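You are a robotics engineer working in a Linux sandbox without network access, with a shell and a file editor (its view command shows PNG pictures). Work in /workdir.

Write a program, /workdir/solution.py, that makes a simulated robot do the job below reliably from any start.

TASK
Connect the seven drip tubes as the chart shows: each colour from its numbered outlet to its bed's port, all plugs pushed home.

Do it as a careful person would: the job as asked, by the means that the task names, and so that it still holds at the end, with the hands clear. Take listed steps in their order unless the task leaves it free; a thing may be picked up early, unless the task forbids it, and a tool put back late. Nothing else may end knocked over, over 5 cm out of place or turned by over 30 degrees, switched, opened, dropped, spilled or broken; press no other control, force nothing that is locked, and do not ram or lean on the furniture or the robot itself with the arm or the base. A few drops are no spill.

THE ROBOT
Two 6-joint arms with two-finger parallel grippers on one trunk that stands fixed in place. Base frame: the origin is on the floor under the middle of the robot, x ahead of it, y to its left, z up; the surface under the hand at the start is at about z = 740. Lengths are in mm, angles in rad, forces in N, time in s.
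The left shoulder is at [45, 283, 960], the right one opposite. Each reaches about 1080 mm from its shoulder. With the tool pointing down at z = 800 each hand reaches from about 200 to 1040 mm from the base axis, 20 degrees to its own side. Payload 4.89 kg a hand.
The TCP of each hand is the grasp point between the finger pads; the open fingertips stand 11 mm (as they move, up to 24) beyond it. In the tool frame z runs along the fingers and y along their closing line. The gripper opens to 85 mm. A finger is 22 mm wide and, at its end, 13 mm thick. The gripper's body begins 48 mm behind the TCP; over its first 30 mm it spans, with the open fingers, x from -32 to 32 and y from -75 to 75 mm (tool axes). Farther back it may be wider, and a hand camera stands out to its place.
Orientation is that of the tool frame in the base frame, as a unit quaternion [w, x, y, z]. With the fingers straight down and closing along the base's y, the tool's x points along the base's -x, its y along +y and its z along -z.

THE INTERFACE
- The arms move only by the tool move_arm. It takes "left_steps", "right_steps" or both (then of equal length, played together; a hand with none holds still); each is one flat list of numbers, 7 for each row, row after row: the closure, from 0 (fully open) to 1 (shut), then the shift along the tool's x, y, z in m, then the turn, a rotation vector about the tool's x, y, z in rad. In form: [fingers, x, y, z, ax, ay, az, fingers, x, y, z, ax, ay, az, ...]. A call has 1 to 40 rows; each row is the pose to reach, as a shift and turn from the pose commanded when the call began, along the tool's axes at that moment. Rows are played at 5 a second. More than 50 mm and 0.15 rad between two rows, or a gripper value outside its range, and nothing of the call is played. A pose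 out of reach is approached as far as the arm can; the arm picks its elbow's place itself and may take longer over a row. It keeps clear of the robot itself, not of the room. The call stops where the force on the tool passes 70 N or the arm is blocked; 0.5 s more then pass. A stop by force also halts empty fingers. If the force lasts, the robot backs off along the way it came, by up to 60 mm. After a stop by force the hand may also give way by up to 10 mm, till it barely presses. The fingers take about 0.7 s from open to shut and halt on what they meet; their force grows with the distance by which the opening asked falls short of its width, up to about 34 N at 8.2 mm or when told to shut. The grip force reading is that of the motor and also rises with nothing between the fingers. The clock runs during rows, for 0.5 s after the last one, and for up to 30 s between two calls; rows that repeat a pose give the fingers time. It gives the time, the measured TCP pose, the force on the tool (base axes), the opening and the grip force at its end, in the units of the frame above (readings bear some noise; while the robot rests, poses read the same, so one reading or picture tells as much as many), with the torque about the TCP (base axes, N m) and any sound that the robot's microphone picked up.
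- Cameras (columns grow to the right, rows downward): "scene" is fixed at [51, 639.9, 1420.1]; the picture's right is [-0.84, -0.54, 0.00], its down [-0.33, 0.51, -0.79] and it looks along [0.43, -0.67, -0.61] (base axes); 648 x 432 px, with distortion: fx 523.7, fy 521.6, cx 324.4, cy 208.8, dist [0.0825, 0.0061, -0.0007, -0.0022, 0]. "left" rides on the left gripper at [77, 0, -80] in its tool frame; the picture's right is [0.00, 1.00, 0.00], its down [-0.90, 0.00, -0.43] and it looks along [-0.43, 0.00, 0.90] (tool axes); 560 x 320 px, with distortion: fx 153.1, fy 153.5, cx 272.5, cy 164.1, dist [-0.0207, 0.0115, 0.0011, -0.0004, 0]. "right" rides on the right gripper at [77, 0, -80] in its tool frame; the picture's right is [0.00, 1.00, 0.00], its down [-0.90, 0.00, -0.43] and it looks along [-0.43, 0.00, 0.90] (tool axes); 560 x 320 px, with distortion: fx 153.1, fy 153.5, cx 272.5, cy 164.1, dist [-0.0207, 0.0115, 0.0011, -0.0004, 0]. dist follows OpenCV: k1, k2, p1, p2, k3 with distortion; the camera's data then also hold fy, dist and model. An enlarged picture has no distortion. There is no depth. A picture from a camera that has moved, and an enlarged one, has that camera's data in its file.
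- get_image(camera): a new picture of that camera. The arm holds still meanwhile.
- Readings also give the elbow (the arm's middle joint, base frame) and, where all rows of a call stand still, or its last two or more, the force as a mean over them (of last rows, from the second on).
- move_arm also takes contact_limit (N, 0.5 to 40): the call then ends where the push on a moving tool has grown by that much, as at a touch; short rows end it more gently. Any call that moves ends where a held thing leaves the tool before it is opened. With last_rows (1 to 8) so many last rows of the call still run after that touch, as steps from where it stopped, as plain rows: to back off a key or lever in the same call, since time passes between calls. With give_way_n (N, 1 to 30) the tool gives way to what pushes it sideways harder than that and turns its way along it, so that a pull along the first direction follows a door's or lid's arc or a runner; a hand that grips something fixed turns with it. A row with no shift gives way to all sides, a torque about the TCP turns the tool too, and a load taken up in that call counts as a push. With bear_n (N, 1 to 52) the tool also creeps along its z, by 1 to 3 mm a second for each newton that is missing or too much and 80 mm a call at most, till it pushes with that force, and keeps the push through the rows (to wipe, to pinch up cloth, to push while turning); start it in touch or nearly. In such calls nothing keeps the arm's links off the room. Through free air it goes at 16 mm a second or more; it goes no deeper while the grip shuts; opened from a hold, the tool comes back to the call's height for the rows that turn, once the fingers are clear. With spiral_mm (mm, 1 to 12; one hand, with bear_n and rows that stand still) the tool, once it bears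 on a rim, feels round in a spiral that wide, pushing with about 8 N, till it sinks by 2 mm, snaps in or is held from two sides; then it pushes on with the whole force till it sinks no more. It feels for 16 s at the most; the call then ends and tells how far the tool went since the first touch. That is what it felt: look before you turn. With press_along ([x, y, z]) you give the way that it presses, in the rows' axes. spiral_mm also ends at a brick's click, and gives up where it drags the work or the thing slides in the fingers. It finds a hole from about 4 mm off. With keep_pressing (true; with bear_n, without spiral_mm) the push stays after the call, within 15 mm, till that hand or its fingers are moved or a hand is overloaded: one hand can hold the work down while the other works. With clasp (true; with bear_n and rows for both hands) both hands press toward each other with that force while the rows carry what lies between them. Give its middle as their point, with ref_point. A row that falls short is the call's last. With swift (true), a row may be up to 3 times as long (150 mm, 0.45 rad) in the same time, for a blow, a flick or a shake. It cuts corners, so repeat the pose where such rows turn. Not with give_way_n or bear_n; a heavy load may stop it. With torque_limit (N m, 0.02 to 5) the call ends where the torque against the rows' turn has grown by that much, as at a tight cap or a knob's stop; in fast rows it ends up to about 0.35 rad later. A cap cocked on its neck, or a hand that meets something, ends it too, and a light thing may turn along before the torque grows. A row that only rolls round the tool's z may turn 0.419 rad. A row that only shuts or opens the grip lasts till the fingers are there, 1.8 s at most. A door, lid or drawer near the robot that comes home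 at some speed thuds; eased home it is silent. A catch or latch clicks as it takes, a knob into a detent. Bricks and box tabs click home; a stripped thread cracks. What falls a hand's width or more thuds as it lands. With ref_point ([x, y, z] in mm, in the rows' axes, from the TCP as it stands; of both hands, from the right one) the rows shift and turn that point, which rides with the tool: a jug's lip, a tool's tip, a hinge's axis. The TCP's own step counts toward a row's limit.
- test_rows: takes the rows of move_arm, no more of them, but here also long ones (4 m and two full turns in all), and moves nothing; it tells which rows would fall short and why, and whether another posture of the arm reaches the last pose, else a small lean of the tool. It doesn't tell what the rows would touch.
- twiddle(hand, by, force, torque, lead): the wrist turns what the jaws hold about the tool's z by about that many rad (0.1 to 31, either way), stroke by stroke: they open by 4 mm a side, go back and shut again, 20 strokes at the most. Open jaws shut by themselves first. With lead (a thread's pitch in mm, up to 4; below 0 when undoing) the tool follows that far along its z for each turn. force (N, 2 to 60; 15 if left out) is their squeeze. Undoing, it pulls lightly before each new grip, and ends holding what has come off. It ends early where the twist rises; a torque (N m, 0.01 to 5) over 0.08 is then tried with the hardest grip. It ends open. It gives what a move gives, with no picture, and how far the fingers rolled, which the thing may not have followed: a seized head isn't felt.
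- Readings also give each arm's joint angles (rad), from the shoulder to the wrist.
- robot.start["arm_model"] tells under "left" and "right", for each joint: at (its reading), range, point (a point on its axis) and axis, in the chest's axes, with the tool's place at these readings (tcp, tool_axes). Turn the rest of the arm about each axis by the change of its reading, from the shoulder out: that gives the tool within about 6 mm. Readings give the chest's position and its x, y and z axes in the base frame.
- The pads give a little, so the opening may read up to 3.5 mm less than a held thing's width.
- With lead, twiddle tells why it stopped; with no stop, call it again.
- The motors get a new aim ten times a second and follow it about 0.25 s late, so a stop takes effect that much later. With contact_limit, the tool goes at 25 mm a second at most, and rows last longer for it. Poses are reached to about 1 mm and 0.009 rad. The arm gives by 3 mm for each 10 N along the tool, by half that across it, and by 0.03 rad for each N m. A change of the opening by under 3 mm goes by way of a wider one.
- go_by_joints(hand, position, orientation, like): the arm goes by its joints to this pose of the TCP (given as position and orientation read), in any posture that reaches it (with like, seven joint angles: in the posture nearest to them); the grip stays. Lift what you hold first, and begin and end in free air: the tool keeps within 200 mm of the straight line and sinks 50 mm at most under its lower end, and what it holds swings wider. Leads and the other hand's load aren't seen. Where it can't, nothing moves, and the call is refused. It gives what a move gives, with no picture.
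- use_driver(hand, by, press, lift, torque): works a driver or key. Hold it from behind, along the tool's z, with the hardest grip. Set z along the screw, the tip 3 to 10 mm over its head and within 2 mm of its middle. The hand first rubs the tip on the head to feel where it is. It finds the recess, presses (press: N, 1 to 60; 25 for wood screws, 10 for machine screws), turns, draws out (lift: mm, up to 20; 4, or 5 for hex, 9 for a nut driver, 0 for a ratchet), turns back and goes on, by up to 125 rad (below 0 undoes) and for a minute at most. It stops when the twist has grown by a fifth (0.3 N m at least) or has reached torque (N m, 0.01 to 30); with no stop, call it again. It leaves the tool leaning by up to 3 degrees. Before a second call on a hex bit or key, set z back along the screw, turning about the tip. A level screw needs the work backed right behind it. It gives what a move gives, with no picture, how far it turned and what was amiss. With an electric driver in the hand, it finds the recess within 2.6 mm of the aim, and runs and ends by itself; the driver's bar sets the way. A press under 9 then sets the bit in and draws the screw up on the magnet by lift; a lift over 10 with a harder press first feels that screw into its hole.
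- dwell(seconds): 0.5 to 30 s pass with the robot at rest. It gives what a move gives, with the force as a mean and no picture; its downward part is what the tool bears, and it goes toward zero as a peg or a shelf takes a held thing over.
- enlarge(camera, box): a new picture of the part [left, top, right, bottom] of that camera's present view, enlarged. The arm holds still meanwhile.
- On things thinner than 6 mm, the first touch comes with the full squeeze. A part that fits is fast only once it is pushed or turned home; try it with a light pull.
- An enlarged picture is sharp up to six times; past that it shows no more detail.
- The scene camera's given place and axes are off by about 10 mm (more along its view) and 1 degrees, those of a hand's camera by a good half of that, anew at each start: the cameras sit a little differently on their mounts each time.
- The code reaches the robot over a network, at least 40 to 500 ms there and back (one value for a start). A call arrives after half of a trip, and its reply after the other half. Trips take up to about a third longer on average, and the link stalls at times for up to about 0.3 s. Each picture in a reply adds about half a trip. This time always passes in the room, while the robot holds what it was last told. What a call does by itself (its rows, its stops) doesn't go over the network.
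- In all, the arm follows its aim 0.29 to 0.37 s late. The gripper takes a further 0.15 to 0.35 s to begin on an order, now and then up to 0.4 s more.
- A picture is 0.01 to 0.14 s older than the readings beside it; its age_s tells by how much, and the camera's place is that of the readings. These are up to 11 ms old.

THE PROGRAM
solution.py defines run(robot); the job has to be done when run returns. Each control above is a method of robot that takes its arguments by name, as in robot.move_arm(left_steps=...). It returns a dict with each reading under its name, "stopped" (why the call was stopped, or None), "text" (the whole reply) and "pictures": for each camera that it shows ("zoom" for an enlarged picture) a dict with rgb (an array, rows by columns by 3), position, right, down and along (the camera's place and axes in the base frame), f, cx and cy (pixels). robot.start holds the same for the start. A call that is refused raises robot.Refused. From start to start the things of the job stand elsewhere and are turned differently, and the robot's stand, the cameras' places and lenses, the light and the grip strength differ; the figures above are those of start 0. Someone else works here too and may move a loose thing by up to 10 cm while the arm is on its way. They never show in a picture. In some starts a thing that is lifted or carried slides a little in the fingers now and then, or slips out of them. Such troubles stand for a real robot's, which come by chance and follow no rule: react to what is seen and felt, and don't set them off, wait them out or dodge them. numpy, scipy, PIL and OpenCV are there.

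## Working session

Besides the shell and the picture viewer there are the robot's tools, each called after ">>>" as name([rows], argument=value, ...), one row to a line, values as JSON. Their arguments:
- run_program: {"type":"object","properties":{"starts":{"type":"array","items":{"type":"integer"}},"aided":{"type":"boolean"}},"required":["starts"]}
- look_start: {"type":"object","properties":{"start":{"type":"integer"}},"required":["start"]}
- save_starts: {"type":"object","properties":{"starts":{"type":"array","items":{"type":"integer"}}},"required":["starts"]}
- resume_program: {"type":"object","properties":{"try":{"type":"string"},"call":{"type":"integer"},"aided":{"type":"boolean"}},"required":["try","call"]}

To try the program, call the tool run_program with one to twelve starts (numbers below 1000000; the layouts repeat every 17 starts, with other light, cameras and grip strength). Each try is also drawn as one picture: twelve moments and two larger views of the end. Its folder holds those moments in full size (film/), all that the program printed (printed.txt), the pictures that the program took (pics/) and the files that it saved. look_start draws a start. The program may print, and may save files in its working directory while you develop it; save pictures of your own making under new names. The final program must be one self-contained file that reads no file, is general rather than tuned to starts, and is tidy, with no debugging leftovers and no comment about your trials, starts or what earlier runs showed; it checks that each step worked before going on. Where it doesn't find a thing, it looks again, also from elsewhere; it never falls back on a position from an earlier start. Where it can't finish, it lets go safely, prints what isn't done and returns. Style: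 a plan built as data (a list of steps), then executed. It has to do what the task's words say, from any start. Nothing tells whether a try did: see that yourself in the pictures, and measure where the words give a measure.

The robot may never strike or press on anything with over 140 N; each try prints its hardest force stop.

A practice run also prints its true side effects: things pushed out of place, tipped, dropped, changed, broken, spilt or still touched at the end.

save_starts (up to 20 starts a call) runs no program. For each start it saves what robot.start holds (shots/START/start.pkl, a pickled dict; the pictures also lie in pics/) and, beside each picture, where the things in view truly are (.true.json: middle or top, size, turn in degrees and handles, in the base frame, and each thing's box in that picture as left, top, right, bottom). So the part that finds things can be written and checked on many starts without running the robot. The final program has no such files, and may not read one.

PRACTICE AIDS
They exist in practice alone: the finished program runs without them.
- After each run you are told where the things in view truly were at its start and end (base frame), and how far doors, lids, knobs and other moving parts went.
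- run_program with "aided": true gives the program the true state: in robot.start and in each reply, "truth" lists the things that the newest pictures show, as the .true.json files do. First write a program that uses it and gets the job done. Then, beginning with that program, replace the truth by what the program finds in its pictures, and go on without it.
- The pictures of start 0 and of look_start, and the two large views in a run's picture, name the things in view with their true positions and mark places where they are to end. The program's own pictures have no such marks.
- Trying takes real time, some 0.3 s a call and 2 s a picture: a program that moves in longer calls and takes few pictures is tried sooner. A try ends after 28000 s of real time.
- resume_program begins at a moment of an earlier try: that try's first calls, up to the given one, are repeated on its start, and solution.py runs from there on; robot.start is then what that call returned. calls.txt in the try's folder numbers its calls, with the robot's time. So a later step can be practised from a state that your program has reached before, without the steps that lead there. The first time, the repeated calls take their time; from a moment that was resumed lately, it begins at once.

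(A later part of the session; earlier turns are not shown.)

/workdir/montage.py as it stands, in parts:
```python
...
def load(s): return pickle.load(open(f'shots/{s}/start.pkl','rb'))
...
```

View /workdir/v/s0.png

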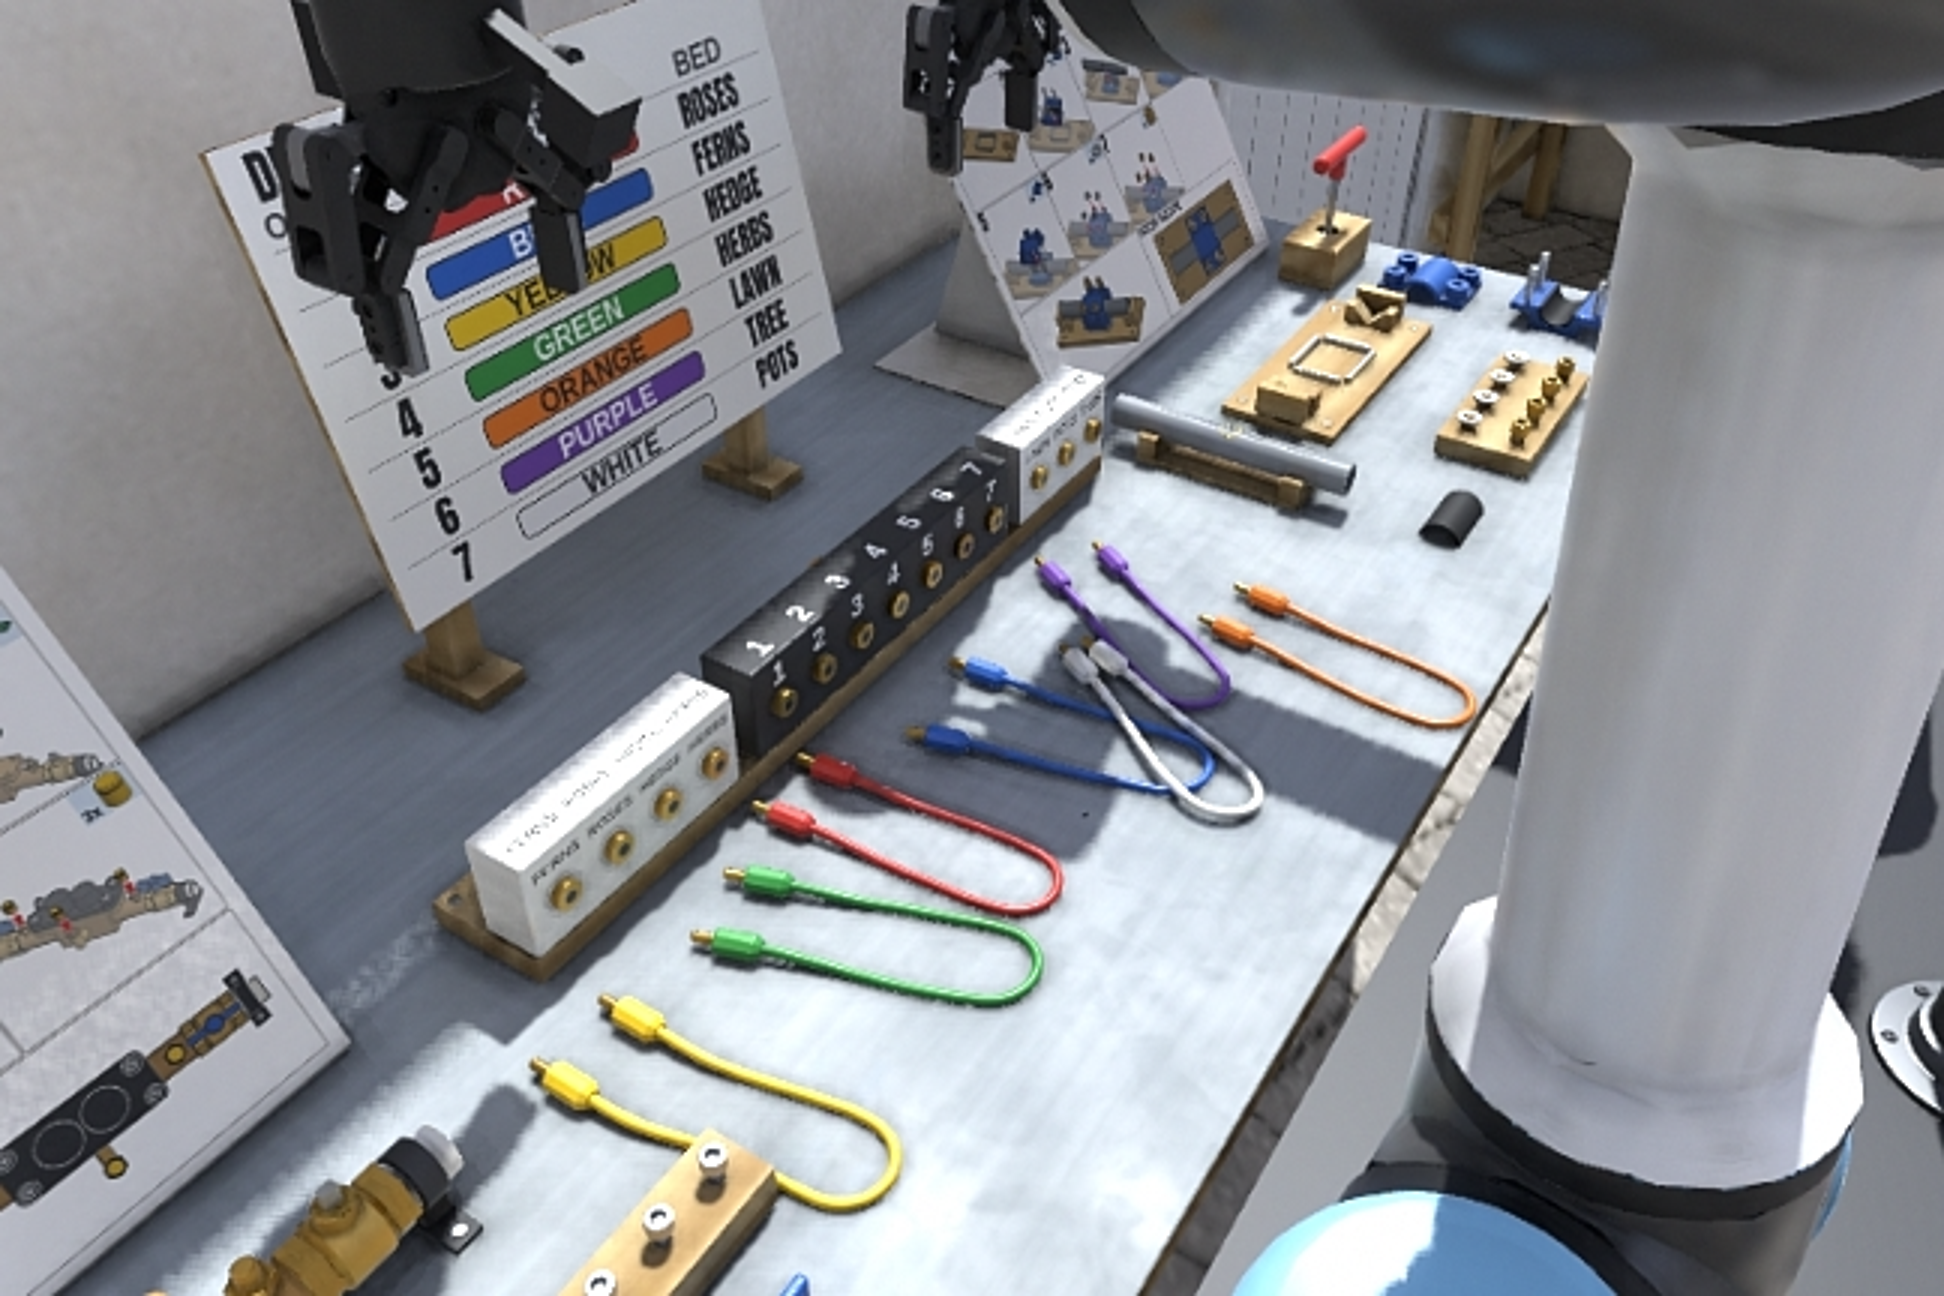

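View /workdir/v/scenes0.png

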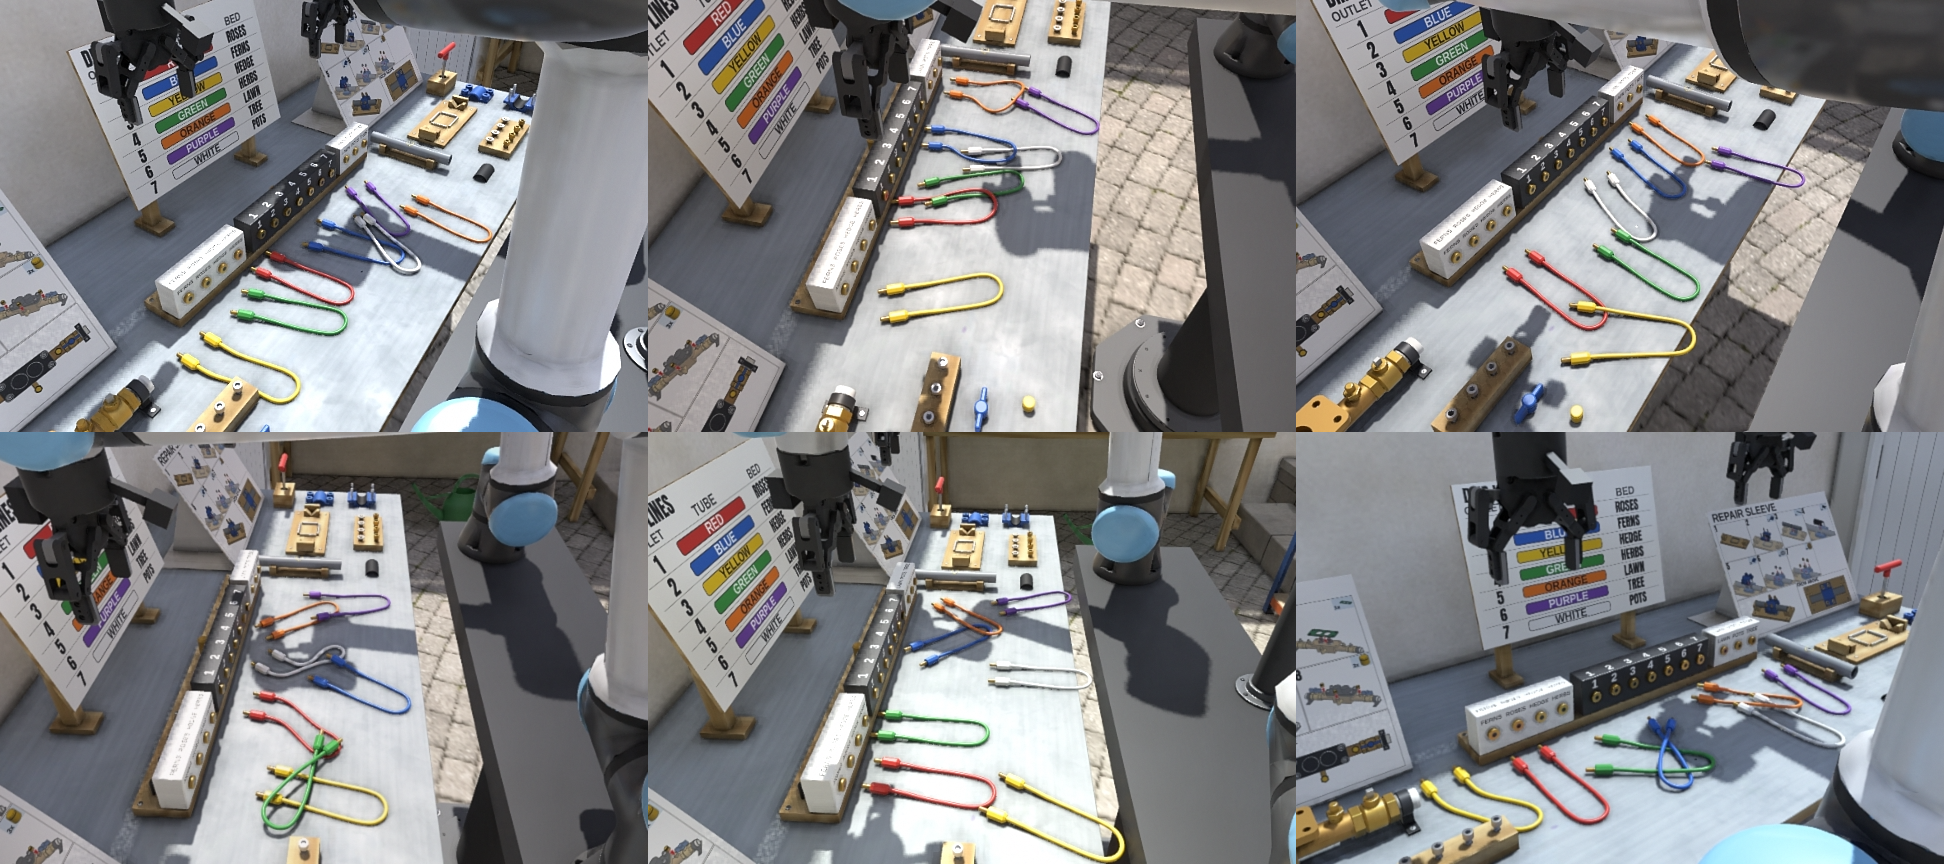

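View /workdir/v/scenes1.png

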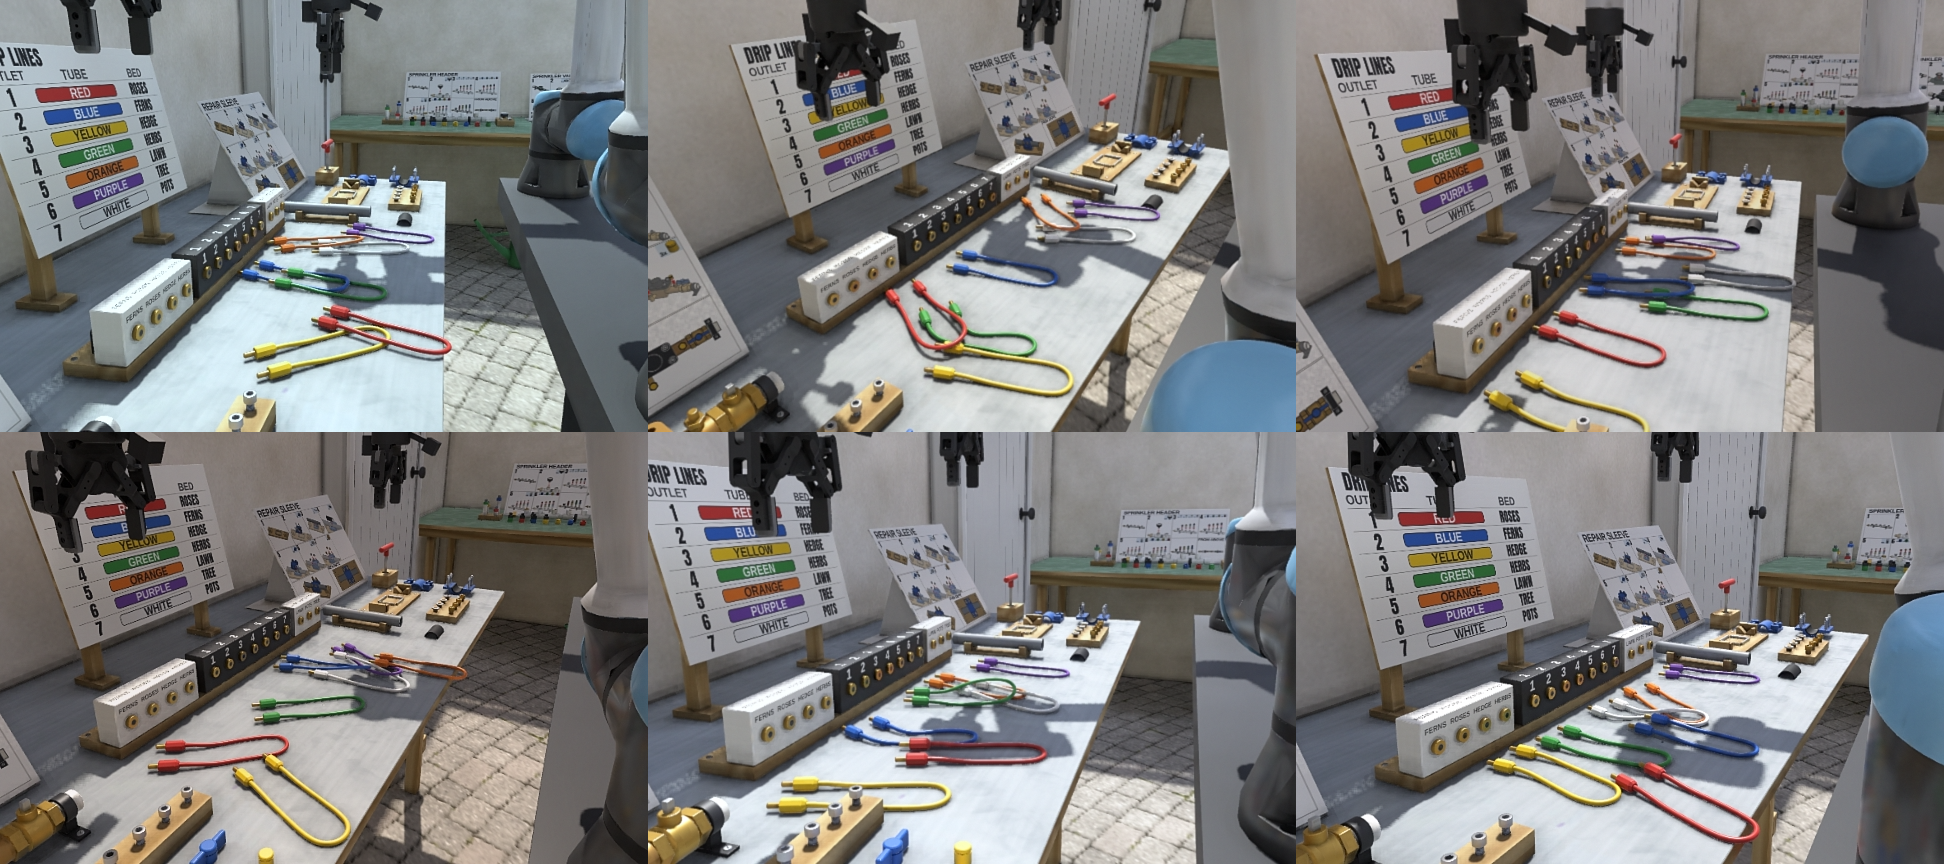

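View /workdir/v/scenes2.png

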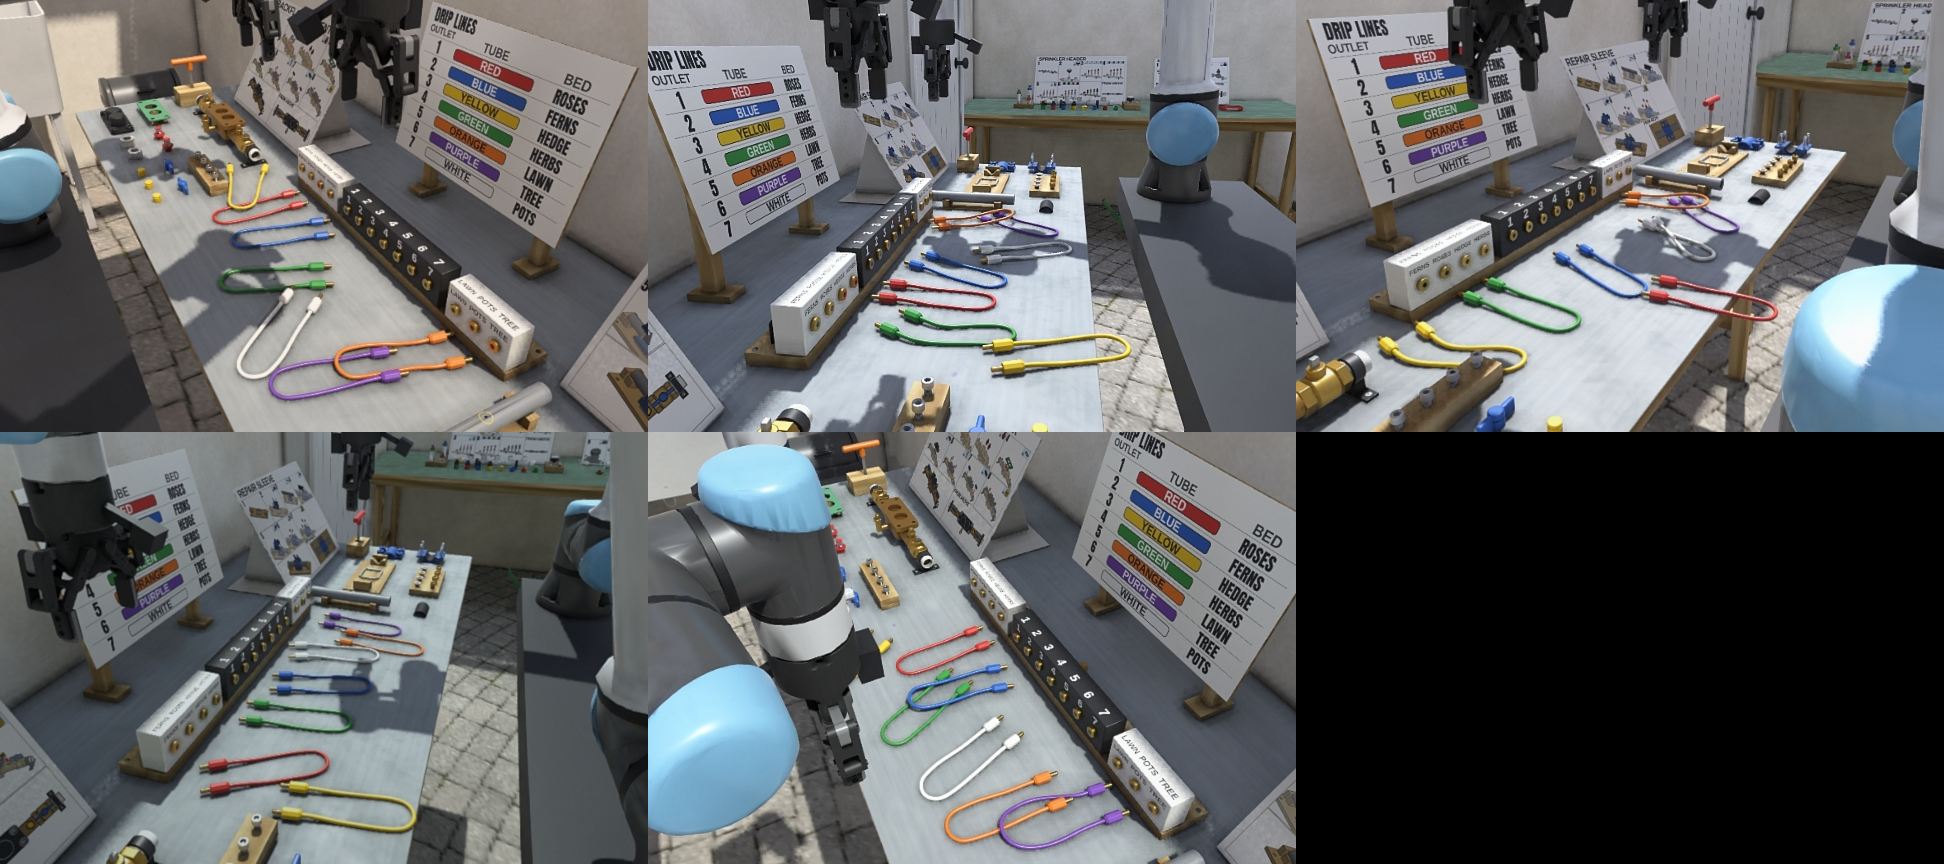

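```bash
cd /workdir; python3 - <<'E'
import json,pickle
for s in range(17):
    seen={}
    for c in ['scene','left','right']:
        for t in json.load(open(f'shots/{s}/pics/000_{c}.true.json'))['things']:
            seen[(t['name'],tuple(t['centre']))]=t
    d=pickle.load(open(f'shots/{s}/start.pkl','rb'))
    print('START',s,len(seen),d['left_position'],d['right_position'],d['pictures']['scene']['position'],d['pictures']['scene']['f'],d['pictures']['left']['f'],d['pictures']['right']['f'], d['chest position'])
    print('   '+'; '.join(f"{k[0].replace(' plug','')} {[int(x) for x in k[1]]} {int(t.get('yaw',0))}" for k,t in seen.items() if 'tube' not in k[0]))
E
```

```text
START 0 16 [567.2, 229.7, 1105.6] [593.5, -214.4, 1037.4] [  51.   639.9 1420.1] 523.7 153.1 153.1 [-0.2, -0.0, 959.9]
   red [517, 88, 747] -85; red [513, 136, 747] -85; blue [489, -44, 747] -85; blue [474, 27, 747] -74; yellow [488, 294, 747] -91; yellow [489, 342, 747] -91; green [493, 184, 747] -71; green [478, 229, 747] -72; orange [369, -176, 747] -96; orange [364, -223, 747] -96
START 1 16 [604.7, 227.6, 1112.1] [564.1, -222.0, 1097.4] [ 432.9  634.6 1466.4] 530.1 153.1 153.1 [0.1, 0.1, 960.0]
   red [676, 61, 747] -73; red [662, 107, 748] -73; blue [667, -134, 747] -82; blue [660, -86, 747] -83; yellow [641, 239, 747] -67; yellow [622, 283, 747] -67; green [642, 10, 747] -60; green [618, 51, 747] -60; orange [655, -249, 747] -93; orange [653, -297, 747] -93
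START 2 16 [548.7, 114.4, 1036.8] [517.9, -344.6, 1048.1] [ 157.9  570.7 1416. ] 549.1 153.1 153.1 [-0.0, 0.0, 959.9]
   red [570, 134, 747] -99; red [578, 181, 747] -99; blue [581, -217, 747] -112; blue [599, -173, 747] -112; yellow [447, 177, 748] -70; yellow [406, 256, 747] -52; green [475, 17, 747] -98; green [481, 65, 747] -98; orange [609, -271, 747] -110; orange [593, -316, 747] -110
START 3 16 [654.1, 238.8, 1084.0] [619.3, -303.9, 1081.8] [ 389.8  693.3 1395.2] 518.0 153.1 153.1 [0.2, 0.2, 960.0]
   red [530, 58, 747] -102; red [539, 105, 747] -101; blue [408, -43, 752] -122; blue [437, 13, 747] -116; yellow [480, 216, 747] -101; yellow [490, 263, 747] -101; green [401, 167, 752] -41; green [424, 158, 753] -7; orange [535, -114, 747] -53; orange [563, -152, 747] -52
START 4 16 [553.5, 87.4, 1042.1] [601.1, -470.8, 1033.6] [ 327.6  649.7 1342.4] 495.7 153.1 153.1 [0.0, -0.1, 960.0]
   red [504, 147, 747] -97; red [510, 195, 747] -97; blue [516, -151, 747] -52; blue [479, -106, 747] -47; yellow [315, 166, 747] -116; yellow [340, 225, 747] -110; green [522, 45, 747] -92; green [524, 93, 747] -92; orange [488, -308, 748] -133; orange [470, -334, 747] -125
START 5 16 [505.5, 310.1, 1078.2] [644.0, -222.9, 1081.4] [ -85.   635.5 1277.5] 588.8 153.1 153.1 [-0.1, -0.0, 959.9]
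   red [610, 257, 747] -88; red [609, 305, 747] -88; blue [553, 51, 748] 39; blue [571, 75, 748] 73; yellow [640, 383, 747] -87; yellow [638, 431, 747] -87; green [581, 163, 747] -51; green [523, 218, 748] -38; orange [585, -52, 747] -56; orange [611, -92, 747] -56
START 6 16 [632.9, 373.9, 1110.6] [531.5, -178.3, 1081.7] [ 313.4  888.2 1100.1] 533.1 153.1 153.1 [0.2, -0.1, 960.1]
   red [447, 191, 747] -105; red [456, 229, 748] -111; blue [607, 40, 747] -106; blue [620, 86, 747] -106; yellow [517, 319, 747] -51; yellow [487, 357, 747] -51; green [548, 64, 747] -99; green [556, 111, 747] -99; orange [596, -49, 747] -56; orange [623, -88, 747] -55
START 7 16 [636.6, 162.3, 1045.0] [599.4, -336.3, 1072.2] [  71.5  663.8 1244.6] 511.9 153.1 153.1 [-0.0, -0.1, 959.9]
   red [554, 136, 747] -113; red [573, 180, 747] -113; blue [545, 10, 747] -74; blue [532, 56, 747] -74; yellow [423, 225, 747] -68; yellow [405, 269, 747] -68; green [467, 153, 747] -125; green [495, 192, 747] -125; orange [567, -247, 747] -127; orange [538, -286, 748] -127
START 8 16 [541.9, 144.1, 1037.0] [589.8, -350.8, 1036.4] [ 203.8  749.5 1143.8] 556.0 153.1 153.1 [-0.1, 0.1, 960.1]
   red [508, 57, 747] -102; red [518, 104, 747] -102; blue [513, -83, 748] -77; blue [502, -36, 747] -77; yellow [488, 210, 747] -108; yellow [503, 255, 747] -108; green [400, -61, 747] -83; green [393, -13, 747] -83; orange [502, -217, 747] -83; orange [512, -272, 747] -86
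START 9 16 [671.6, 386.5, 1055.1] [527.9, -188.5, 1051.8] [ 167.5  814.  1170.3] 504.7 153.1 153.1 [0.1, -0.1, 960.1]
   red [651, 351, 747] -58; red [626, 392, 747] -58; blue [659, -6, 748] -77; blue [648, 39, 748] -77; yellow [499, 319, 747] -112; yellow [518, 363, 747] -113; green [600, 184, 747] -51; green [569, 221, 747] -51; orange [486, -61, 750] -86; orange [489, -100, 747] -82
START 10 16 [573.7, 387.6, 1037.1] [557.0, -62.1, 1097.7] [ 191.3  920.3 1059.3] 585.4 153.1 153.1 [0.1, 0.1, 960.1]
   red [509, 257, 747] -69; red [492, 302, 747] -69; blue [595, 199, 747] -112; blue [613, 244, 747] -112; yellow [583, 401, 747] -70; yellow [567, 446, 747] -70; green [599, 54, 748] -69; green [582, 98, 748] -71; orange [596, -5, 747] -101; orange [591, -45, 747] -97
START 11 16 [652.6, 226.5, 1063.5] [514.9, -221.5, 1116.7] [  94.6  741.9 1081.3] 586.0 153.1 153.1 [0.0, 0.0, 960.0]
   red [384, 128, 747] -109; red [400, 174, 747] -109; blue [453, -33, 747] -94; blue [457, 15, 747] -94; yellow [559, 162, 747] -87; yellow [557, 210, 747] -87; green [544, 74, 747] -95; green [548, 122, 747] -95; orange [551, -125, 747] -121; orange [527, -167, 747] -121
START 12 16 [500.6, 352.6, 1064.3] [472.5, -40.1, 1109.8] [ 116.2 -556.8 1366.8] 570.6 153.1 153.1 [0.1, 0.1, 960.0]
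   red [552, 310, 747] -95; red [556, 356, 747] -96; blue [546, 191, 747] -108; blue [560, 237, 747] -108; yellow [486, 518, 748] 161; yellow [556, 483, 748] 146; green [473, 71, 747] -115; green [494, 115, 747] -116; orange [572, -117, 747] -100; orange [563, -167, 747] -103
START 13 16 [543.2, 138.3, 1063.9] [578.4, -381.6, 1014.3] [ 299.8  738.8 1112.5] 518.5 153.1 153.1 [0.2, -0.0, 959.9]
   red [561, 20, 747] -91; red [563, 68, 747] -92; blue [534, -104, 747] -112; blue [552, -59, 747] -112; yellow [372, 170, 747] -68; yellow [354, 215, 747] -68; green [508, 111, 747] -116; green [529, 154, 747] -116; orange [550, -259, 747] -65; orange [570, -302, 747] -65
START 14 16 [539.7, 151.5, 1053.2] [565.7, -346.8, 1037.5] [  69.6  686.9 1186.7] 588.8 153.1 153.1 [-0.1, -0.1, 959.8]
   red [398, -16, 747] -81; red [391, 31, 747] -81; blue [565, -48, 747] -110; blue [581, -3, 747] -110; yellow [615, 257, 747] -105; yellow [628, 303, 747] -105; green [618, 119, 747] -92; green [619, 167, 747] -92; orange [604, -276, 748] -67; orange [623, -320, 747] -66
START 15 16 [666.1, 330.2, 1024.9] [513.3, -225.2, 1042.7] [ 258.9  750.1 1280.1] 502.3 153.1 153.1 [0.0, -0.1, 959.9]
   red [598, 253, 747] -58; red [573, 294, 747] -58; blue [595, -9, 747] -72; blue [581, 37, 747] -72; yellow [468, 256, 747] -80; yellow [460, 303, 747] -80; green [601, 90, 747] -80; green [593, 138, 747] -81; orange [521, -174, 747] -90; orange [520, -222, 747] -90
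START 16 16 [560.2, 207.2, 1026.2] [527.4, -189.6, 1032.2] [ 507.8 -587.4 1502.3] 571.9 153.1 153.1 [0.1, -0.1, 959.8]
   red [852, 138, 747] -88; red [851, 186, 747] -88; blue [832, 27, 747] -104; blue [844, 73, 747] -104; yellow [681, 224, 747] -58; yellow [655, 264, 747] -58; green [772, 56, 747] -66; green [752, 100, 747] -66; orange [805, -166, 747] -94; orange [801, -214, 747] -94
```

```bash
cd /workdir; python3 - <<'E'
import pickle
for s in range(17):
    d=pickle.load(open(f'shots/{s}/start.pkl','rb'))
    for c in ['left','right']:
        p=d['pictures'][c]
        print(s,c,p['f'],p['fy'],p['cx'],p['cy'],p['dist'],(p['position']-d[c+'_position']).round(1),p['along'],p['right'],d[c+'_orientation'])
E
cat > solution.py <<'E'
import numpy as np, pickle, time
from scipy.spatial.transform import Rotation as Rot
def quat(q): return Rot.from_quat([q[1],q[2],q[3],q[0]])
DOWN=quat([0,0,1,0])
class B:
    def __init__(s,robot):
        s.r=robot; s.last=robot.start; s.g={'left':0,'right':0}
    def pose(s,h): return np.array(s.last[h+'_position']),quat(s.last[h+'_orientation'])
    def go(s,h,p,R,g=None,step=45,**kw):
        p0,R0=s.pose(h)
        if g is not None: s.g[h]=g
        d=R0.inv().apply(np.array(p)-p0); w=(R0.inv()*R).as_rotvec()
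        n=int(max(1,np.ceil(np.linalg.norm(d)/step),np.ceil(np.linalg.norm(w)/.14)))
        rows=[]
        for i in range(1,n+1): rows+=[s.g[h],*(d*i/n/1000),*(w*i/n)]
        t=time.time()
        s.last=s.r.move_arm(**{h+'_steps':[float(x) for x in rows]},**kw)
        print('go',time.time()-t,s.last['stopped'],s.last[h+'_position'],list(s.last.get('pictures',{})))
        return s.last
def run(robot):
    b=B(robot)
    print(robot.start.keys())
    print(robot.start.get('truth'))
    r=b.go('left',[520,200,870],DOWN)
    print(r['text']); print(r.get('truth'))
    t=time.time();r=robot.get_image(camera='left');print(time.time()-t);print(r['text']);print(r.get('truth'))
    for box in ([0,0,560,320],[140,80,420,240],[220,150,320,230],[120,150,220,230],[300,150,400,210]):
        t=time.time();r=robot.enlarge(camera='left',box=box);print(time.time()-t);print(r['text']);print({k:(v if k!='rgb' else v.shape) for k,v in r['pictures']['zoom'].items()});print(r.get('truth'))
    r=b.go('left',[480,300,950],Rot.from_euler('y',-30,degrees=True)*DOWN)
    r=b.go('right',[500,-100,950],Rot.from_euler('y',-30,degrees=True)*DOWN)
    r=robot.enlarge(camera='right',box=[140,80,420,240])
    r=robot.enlarge(camera='scene',box=[140,100,400,330])
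E
```

```text
0 left 153.1 153.5 272.5 164.1 [-0.0207  0.0115  0.0011 -0.0004  0.    ] [-76.5   0.   79.9] [ 4.317e-01  2.000e-04 -9.021e-01] [1.e-04 1.e+00 3.e-04] [0.0, 0.0, 1.0, 0.0]
0 right 153.1 153.5 272.5 164.1 [-0.0207  0.0115  0.0011 -0.0004  0.    ] [-76.7  -0.8  78.7] [ 4.312e-01  6.000e-04 -9.023e-01] [4.e-04 1.e+00 8.e-04] [0.0, 0.0, 1.0, 0.0]
1 left 153.1 153.5 272.5 164.1 [-0.0207  0.0115  0.0011 -0.0004  0.    ] [-76.8   0.4  80.1] [ 4.320e-01 -8.000e-04 -9.019e-01] [-0.0016  1.     -0.0016] [0.0, 0.0, 1.0, 0.0]
1 right 153.1 153.5 272.5 164.1 [-0.0207  0.0115  0.0011 -0.0004  0.    ] [-76.2   0.1  78.6] [ 4.323e-01 -8.000e-04 -9.017e-01] [-0.0013  1.     -0.0015] [0.0, 0.0, 1.0, 0.0]
2 left 153.1 153.5 272.5 164.1 [-0.0207  0.0115  0.0011 -0.0004  0.    ] [-77.1   0.   80.1] [ 4.318e-01 -9.000e-04 -9.019e-01] [-0.0011  1.     -0.0015] [0.0, 0.0, 1.0, 0.0]
2 right 153.1 153.5 272.5 164.1 [-0.0207  0.0115  0.0011 -0.0004  0.    ] [-76.5   0.5  79. ] [ 4.319e-01 -6.000e-04 -9.020e-01] [-0.0013  1.     -0.0013] [0.0, 0.0, 1.0, 0.0]
3 left 153.1 153.5 272.5 164.1 [-0.0207  0.0115  0.0011 -0.0004  0.    ] [-77.3   0.   79.9] [ 0.4296  0.     -0.903 ] [-6.e-04  1.e+00 -2.e-04] [0.0, 0.0, 1.0, 0.0]
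3 right 153.1 153.5 272.5 164.1 [-0.0207  0.0115  0.0011 -0.0004  0.    ] [-76.1   0.4  78.8] [ 4.296e-01 -4.000e-04 -9.031e-01] [ 2.e-04  1.e+00 -4.e-04] [0.0, 0.0, 1.0, 0.0]
4 left 153.1 153.5 272.5 164.1 [-0.0207  0.0115  0.0011 -0.0004  0.    ] [-77.    0.5  79.7] [ 0.4312 -0.0011 -0.9022] [-0.0011  1.     -0.0017] [0.0, 0.0, 1.0, 0.0]
4 right 153.1 153.5 272.5 164.1 [-0.0207  0.0115  0.0011 -0.0004  0.    ] [-76.4   0.4  79. ] [ 4.319e-01 -6.000e-04 -9.019e-01] [-3.e-04  1.e+00 -9.e-04] [0.0, 0.0, 1.0, 0.0]
5 left 153.1 153.5 272.5 164.1 [-0.0207  0.0115  0.0011 -0.0004  0.    ] [-77.1  -0.4  80.2] [ 4.311e-01  6.000e-04 -9.023e-01] [-4.e-04  1.e+00  4.e-04] [0.0, 0.0, 1.0, 0.0]
5 right 153.1 153.5 272.5 164.1 [-0.0207  0.0115  0.0011 -0.0004  0.    ] [-77.5   0.4  79. ] [ 4.312e-01  4.000e-04 -9.022e-01] [-4.e-04  1.e+00  3.e-04] [0.0, 0.0, 1.0, 0.0]
6 left 153.1 153.5 272.5 164.1 [-0.0207  0.0115  0.0011 -0.0004  0.    ] [-77.1   0.3  80. ] [ 4.308e-01  8.000e-04 -9.025e-01] [8.0e-04 1.0e+00 1.2e-03] [0.0, 0.0, 1.0, 0.0]
6 right 153.1 153.5 272.5 164.1 [-0.0207  0.0115  0.0011 -0.0004  0.    ] [-76.2   0.2  78.9] [ 4.309e-01  4.000e-04 -9.024e-01] [0.0012 1.     0.0011] [0.0, 0.0, 1.0, 0.0]
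7 left 153.1 153.5 272.5 164.1 [-0.0207  0.0115  0.0011 -0.0004  0.    ] [-76.9   0.1  80. ] [ 4.294e-01 -4.000e-04 -9.031e-01] [-2.e-04  1.e+00 -4.e-04] [0.0, 0.0, 1.0, 0.0]
7 right 153.1 153.5 272.5 164.1 [-0.0207  0.0115  0.0011 -0.0004  0.    ] [-76.4  -0.3  79.3] [ 4.292e-01 -3.000e-04 -9.032e-01] [ 0.e+00  1.e+00 -3.e-04] [0.0, 0.0, 1.0, 0.0]
8 left 153.1 153.5 272.5 164.1 [-0.0207  0.0115  0.0011 -0.0004  0.    ] [-77.5   0.2  79.7] [ 4.300e-01  6.000e-04 -9.029e-01] [-1.9e-03  1.0e+00 -2.0e-04] [0.0, -0.001, 1.0, 0.0]
8 right 153.1 153.5 272.5 164.1 [-0.0207  0.0115  0.0011 -0.0004  0.    ] [-76.6   0.7  79.1] [ 4.296e-01  5.000e-04 -9.030e-01] [-1.6e-03  1.0e+00 -2.0e-04] [0.0, 0.0, 1.0, 0.0]
9 left 153.1 153.5 272.5 164.1 [-0.0207  0.0115  0.0011 -0.0004  0.    ] [-76.9   0.3  79.7] [ 0.4292 -0.001  -0.9032] [-4.0e-04  1.0e+00 -1.2e-03] [0.0, 0.0, 1.0, 0.0]
9 right 153.1 153.5 272.5 164.1 [-0.0207  0.0115  0.0011 -0.0004  0.    ] [-76.   -0.3  78.8] [ 0.4289 -0.0011 -0.9033] [-2.0e-04  1.0e+00 -1.3e-03] [0.0, 0.0, 1.0, 0.0]
10 left 153.1 153.5 272.5 164.1 [-0.0207  0.0115  0.0011 -0.0004  0.    ] [-77.    0.3  79.9] [ 4.289e-01  4.000e-04 -9.033e-01] [-1.4e-03  1.0e+00 -1.0e-04] [0.0, 0.0, 1.0, 0.0]
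10 right 153.1 153.5 272.5 164.1 [-0.0207  0.0115  0.0011 -0.0004  0.    ] [-76.7   0.5  78.9] [ 0.4298  0.0016 -0.9029] [-8.0e-04  1.0e+00  1.4e-03] [0.0, 0.0, 1.0, 0.001]
11 left 153.1 153.5 272.5 164.1 [-0.0207  0.0115  0.0011 -0.0004  0.    ] [-77.3   0.2  79.9] [ 0.4295 -0.0011 -0.9031] [ 9.e-04  1.e+00 -8.e-04] [0.0, 0.0, 1.0, 0.0]
11 right 153.1 153.5 272.5 164.1 [-0.0207  0.0115  0.0011 -0.0004  0.    ] [-76.9   1.   78.9] [ 0.4299 -0.0013 -0.9029] [ 1.3e-03  1.0e+00 -8.0e-04] [0.0, 0.0, 1.0, 0.0]
12 left 153.1 153.5 272.5 164.1 [-0.0207  0.0115  0.0011 -0.0004  0.    ] [-77.2   0.2  80. ] [ 0.4315  0.0018 -0.9021] [-2.4e-03  1.0e+00  9.0e-04] [0.0, 0.0, 1.0, 0.0]
12 right 153.1 153.5 272.5 164.1 [-0.0207  0.0115  0.0011 -0.0004  0.    ] [-76.3   0.3  79.1] [ 0.4317  0.0017 -0.902 ] [-2.e-03  1.e+00  9.e-04] [0.0, 0.0, 1.0, 0.0]
13 left 153.1 153.5 272.5 164.1 [-0.0207  0.0115  0.0011 -0.0004  0.    ] [-76.8   0.1  79.7] [ 0.4294 -0.0011 -0.9031] [ 6.e-04  1.e+00 -9.e-04] [0.0, 0.0, 1.0, 0.0]
13 right 153.1 153.5 272.5 164.1 [-0.0207  0.0115  0.0011 -0.0004  0.    ] [-76.2  -0.4  79.2] [ 4.294e-01 -5.000e-04 -9.031e-01] [ 7.e-04  1.e+00 -2.e-04] [0.0, 0.0, 1.0, 0.0]
14 left 153.1 153.5 272.5 164.1 [-0.0207  0.0115  0.0011 -0.0004  0.    ] [-77.4  -0.2  79.7] [ 4.294e-01 -3.000e-04 -9.031e-01] [-1.1e-03  1.0e+00 -8.0e-04] [0.0, -0.001, 1.0, 0.0]
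14 right 153.1 153.5 272.5 164.1 [-0.0207  0.0115  0.0011 -0.0004  0.    ] [-77.    0.5  79.1] [ 4.293e-01  4.000e-04 -9.032e-01] [-1.1e-03  1.0e+00 -1.0e-04] [0.0, 0.0, 1.0, 0.0]
15 left 153.1 153.5 272.5 164.1 [-0.0207  0.0115  0.0011 -0.0004  0.    ] [-77.2   0.2  79.9] [ 4.315e-01  5.000e-04 -9.021e-01] [-4.e-04  1.e+00  3.e-04] [0.0, 0.0, 1.0, 0.0]
15 right 153.1 153.5 272.5 164.1 [-0.0207  0.0115  0.0011 -0.0004  0.    ] [-76.6   0.4  79.4] [ 4.314e-01  9.000e-04 -9.022e-01] [-5.e-04  1.e+00  7.e-04] [0.0, 0.0, 1.0, 0.0]
16 left 153.1 153.5 272.5 164.1 [-0.0207  0.0115  0.0011 -0.0004  0.    ] [-77.1   0.1  79.7] [ 4.302e-01  3.000e-04 -9.028e-01] [5.e-04 1.e+00 5.e-04] [0.0, 0.0, 1.0, 0.0]
16 right 153.1 153.5 272.5 164.1 [-0.0207  0.0115  0.0011 -0.0004  0.    ] [-77.1   0.6  79.1] [ 4.300e-01  4.000e-04 -9.028e-01] [6.e-04 1.e+00 8.e-04] [0.0, 0.0, 1.0, 0.0]
```

>>> run_program(starts=[0], aided=true)

```text
start 0: the program ran to its end; ended at 9 s after 11 calls; force stops 0; side effects: none; picture: runs/003_start0/film.png
truly, at the start (base frame, mm): red drip tube middle [416.0, 104.0, 744.0]; red plug middle [517.0, 88.0, 747.0], turned -85.0 degrees; red plug middle [513.0, 136.0, 747.0], turned -85.0 degrees; blue drip tube middle [385.0, -27.0, 744.0]; blue plug middle [489.0, -44.0, 747.0], turned -85.0 degrees; blue plug middle [474.0, 27.0, 747.0], turned -74.0 degrees; yellow drip tube middle [390.0, 308.0, 744.0]; yellow plug middle [488.0, 294.0, 747.0], turned -91.0 degrees; yellow plug middle [489.0, 342.0, 747.0], turned -91.0 degrees; green drip tube middle [391.0, 175.0, 744.0]; green plug middle [493.0, 184.0, 747.0], turned -71.0 degrees; green plug middle [478.0, 229.0, 747.0], turned -72.0 degrees; orange drip tube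 middle [268.0, -189.0, 744.0]; orange plug middle [369.0, -176.0, 747.0], turned -96.0 degrees; orange plug middle [364.0, -223.0, 747.0], turned -96.0 degrees; purple drip tube middle [405.0, -137.0, 744.0]
truly, at the end (base frame, mm): red drip tube middle [416.0, 104.0, 744.0]; red plug middle [517.0, 88.0, 747.0], turned -85.0 degrees; red plug middle [513.0, 136.0, 747.0], turned -85.0 degrees; blue drip tube middle [385.0, -27.0, 744.0]; blue plug middle [489.0, -44.0, 747.0], turned -85.0 degrees; blue plug middle [474.0, 27.0, 747.0], turned -74.0 degrees; yellow drip tube middle [390.0, 308.0, 744.0]; yellow plug middle [488.0, 294.0, 747.0], turned -91.0 degrees; yellow plug middle [489.0, 342.0, 747.0], turned -91.0 degrees; green drip tube middle [391.0, 175.0, 744.0]; green plug middle [493.0, 184.0, 747.0], turned -71.0 degrees; green plug middle [478.0, 229.0, 747.0], turned -72.0 degrees; purple drip tube middle [405.0, -137.0, 744.0]; purple plug middle [503.0, -166.0, 747.0], turned -119.0 degrees; purple plug middle [478.0, -207.0, 747.0], turned -120.0 degrees; white drip tube middle [345.0, -51.0, 746.0]
[496.0, 86.0, 747.0], [492.0, 134.0, 747.0]], 'top_z': 747.0}, {'name': 'red plug', 'centre': [517.0, 88.0, 747.0], 'size': [14.0, 14.0, 41.0], 'yaw': -85.0, 'tilt': 90, 'foot_top_z': [740.0, 754.0]}, {'name': 'red plug', 'centre': [513.0, 136.0, 747.0], 'size': [14.0, 14.0, 41.0], 'yaw': -85.0, 'tilt': 90, 'foot_top_z': [740.0, 754.0]}, {'name': 'blue drip tube', 'centre': [385.0, -27.0, 744.0], 'corners': [[319.0, -24.0, 743.0], [326.0, -56.0, 743.0], [469.0, -46.0, 747.0], [454.0, 21.0, 747.0]], 'top_z': 747.0}, {'name': 'blue plug', 'centre': [489.0, -44.0, 747.0], 'size': [14.0, 14.0, 41.0], 'yaw': -85.0, 'tilt': 90, 'foot_top_z': [740.0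, 754.0]}, {'name': 'blue plug', 'centre': [474.0, 27.0, 747.0], 'size': [14.0, 14.0, 41.0], 'yaw': -74.0, 'tilt': 90, 'foot_top_z': [740.0, 754.0]}, {'name': 'yellow drip tube', 'centre': [390.0, 308.0, 744.0], 'corners': [[323.0, 311.0, 743.0], [333.0, 280.0, 743.0], [468.0, 294.0, 747.0], [468.0, 342.0, 747.0]], 'top_z': 747.0}, {'name': 'yellow plug', 'centre': [488.0, 294.0, 747.0], 'size': [14.0, 14.0, 41.0], 'yaw': -91.0, 'tilt': 90, 'foot_top_z': [740.0, 754.0]}, {'name': 'yellow plug', 'centre': [489.0, 342.0, 747.0], 'size': [14.0, 14.0, 41.0], 'yaw': -91.0, 'tilt': 90, 'foot_top_z': [740.0, 754.0]}, {'name': 'green drip tube', 'centre': [391.0, 175.0, 744.0], 'corners': [[326.0, 171.0, 743.0], [336.0, 139.0, 743.0], [473.0, 177.0, 747.0], [458.0, 223.0, 747.0]], 'top_z': 747.0}, {'name': 'green plug', 'centre': [493.0, 184.0, 747.0], 'size': [14.0, 14.0, 41.0], 'yaw': -71.0, 'tilt': 90, 'foot_top_z': [740.0, 754.0]}, {'name': 'green plug', 'centre': [478.0, 229.0, 747.0], 'size': [14.0, 14.0, 41.0], 'yaw': -72.0, 'tilt': 90, 'foot_top_z': [740.0, 754.0]}, {'name': 'orange drip tube', 'centre': [268.0, -189.0, 744.0], 'corners': [[204.0, -199.0, 743.0], [344.0, -221.0, 747.0], [349.0, -173.0, 747.0], [207.0, -166.0, 743.0]], 'top_z': 747.0}, {'name': 'orange plug', 'centre': [369.0, -176.0, 747.0], 'size': [14.0, 14.0, 41.0], 'yaw': -96.0, 'tilt': 90, 'foot_top_z': [740.0, 754.0]}, {'name': 'orange plug', 'centre': [364.0, -223.0, 747.0], 'size': [14.0, 14.0, 41.0], 'yaw': -96.0, 'tilt': 90, 'foot_top_z': [740.0, 754.0]}, {'name': 'purple drip tube', 'centre': [405.0, -137.0, 744.0], 'corners': [[342.0, -119.0, 743.0], [460.0, -197.0, 747.0], [485.0, -157.0, 747.0], [359.0, -91.0, 743.0]], 'top_z': 747.0}]
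go 1.6899755001068115 None [478.8, 301.4, 949.7] []
go 2.5869102478027344 None [499.1, -99.9, 951.6] []
```

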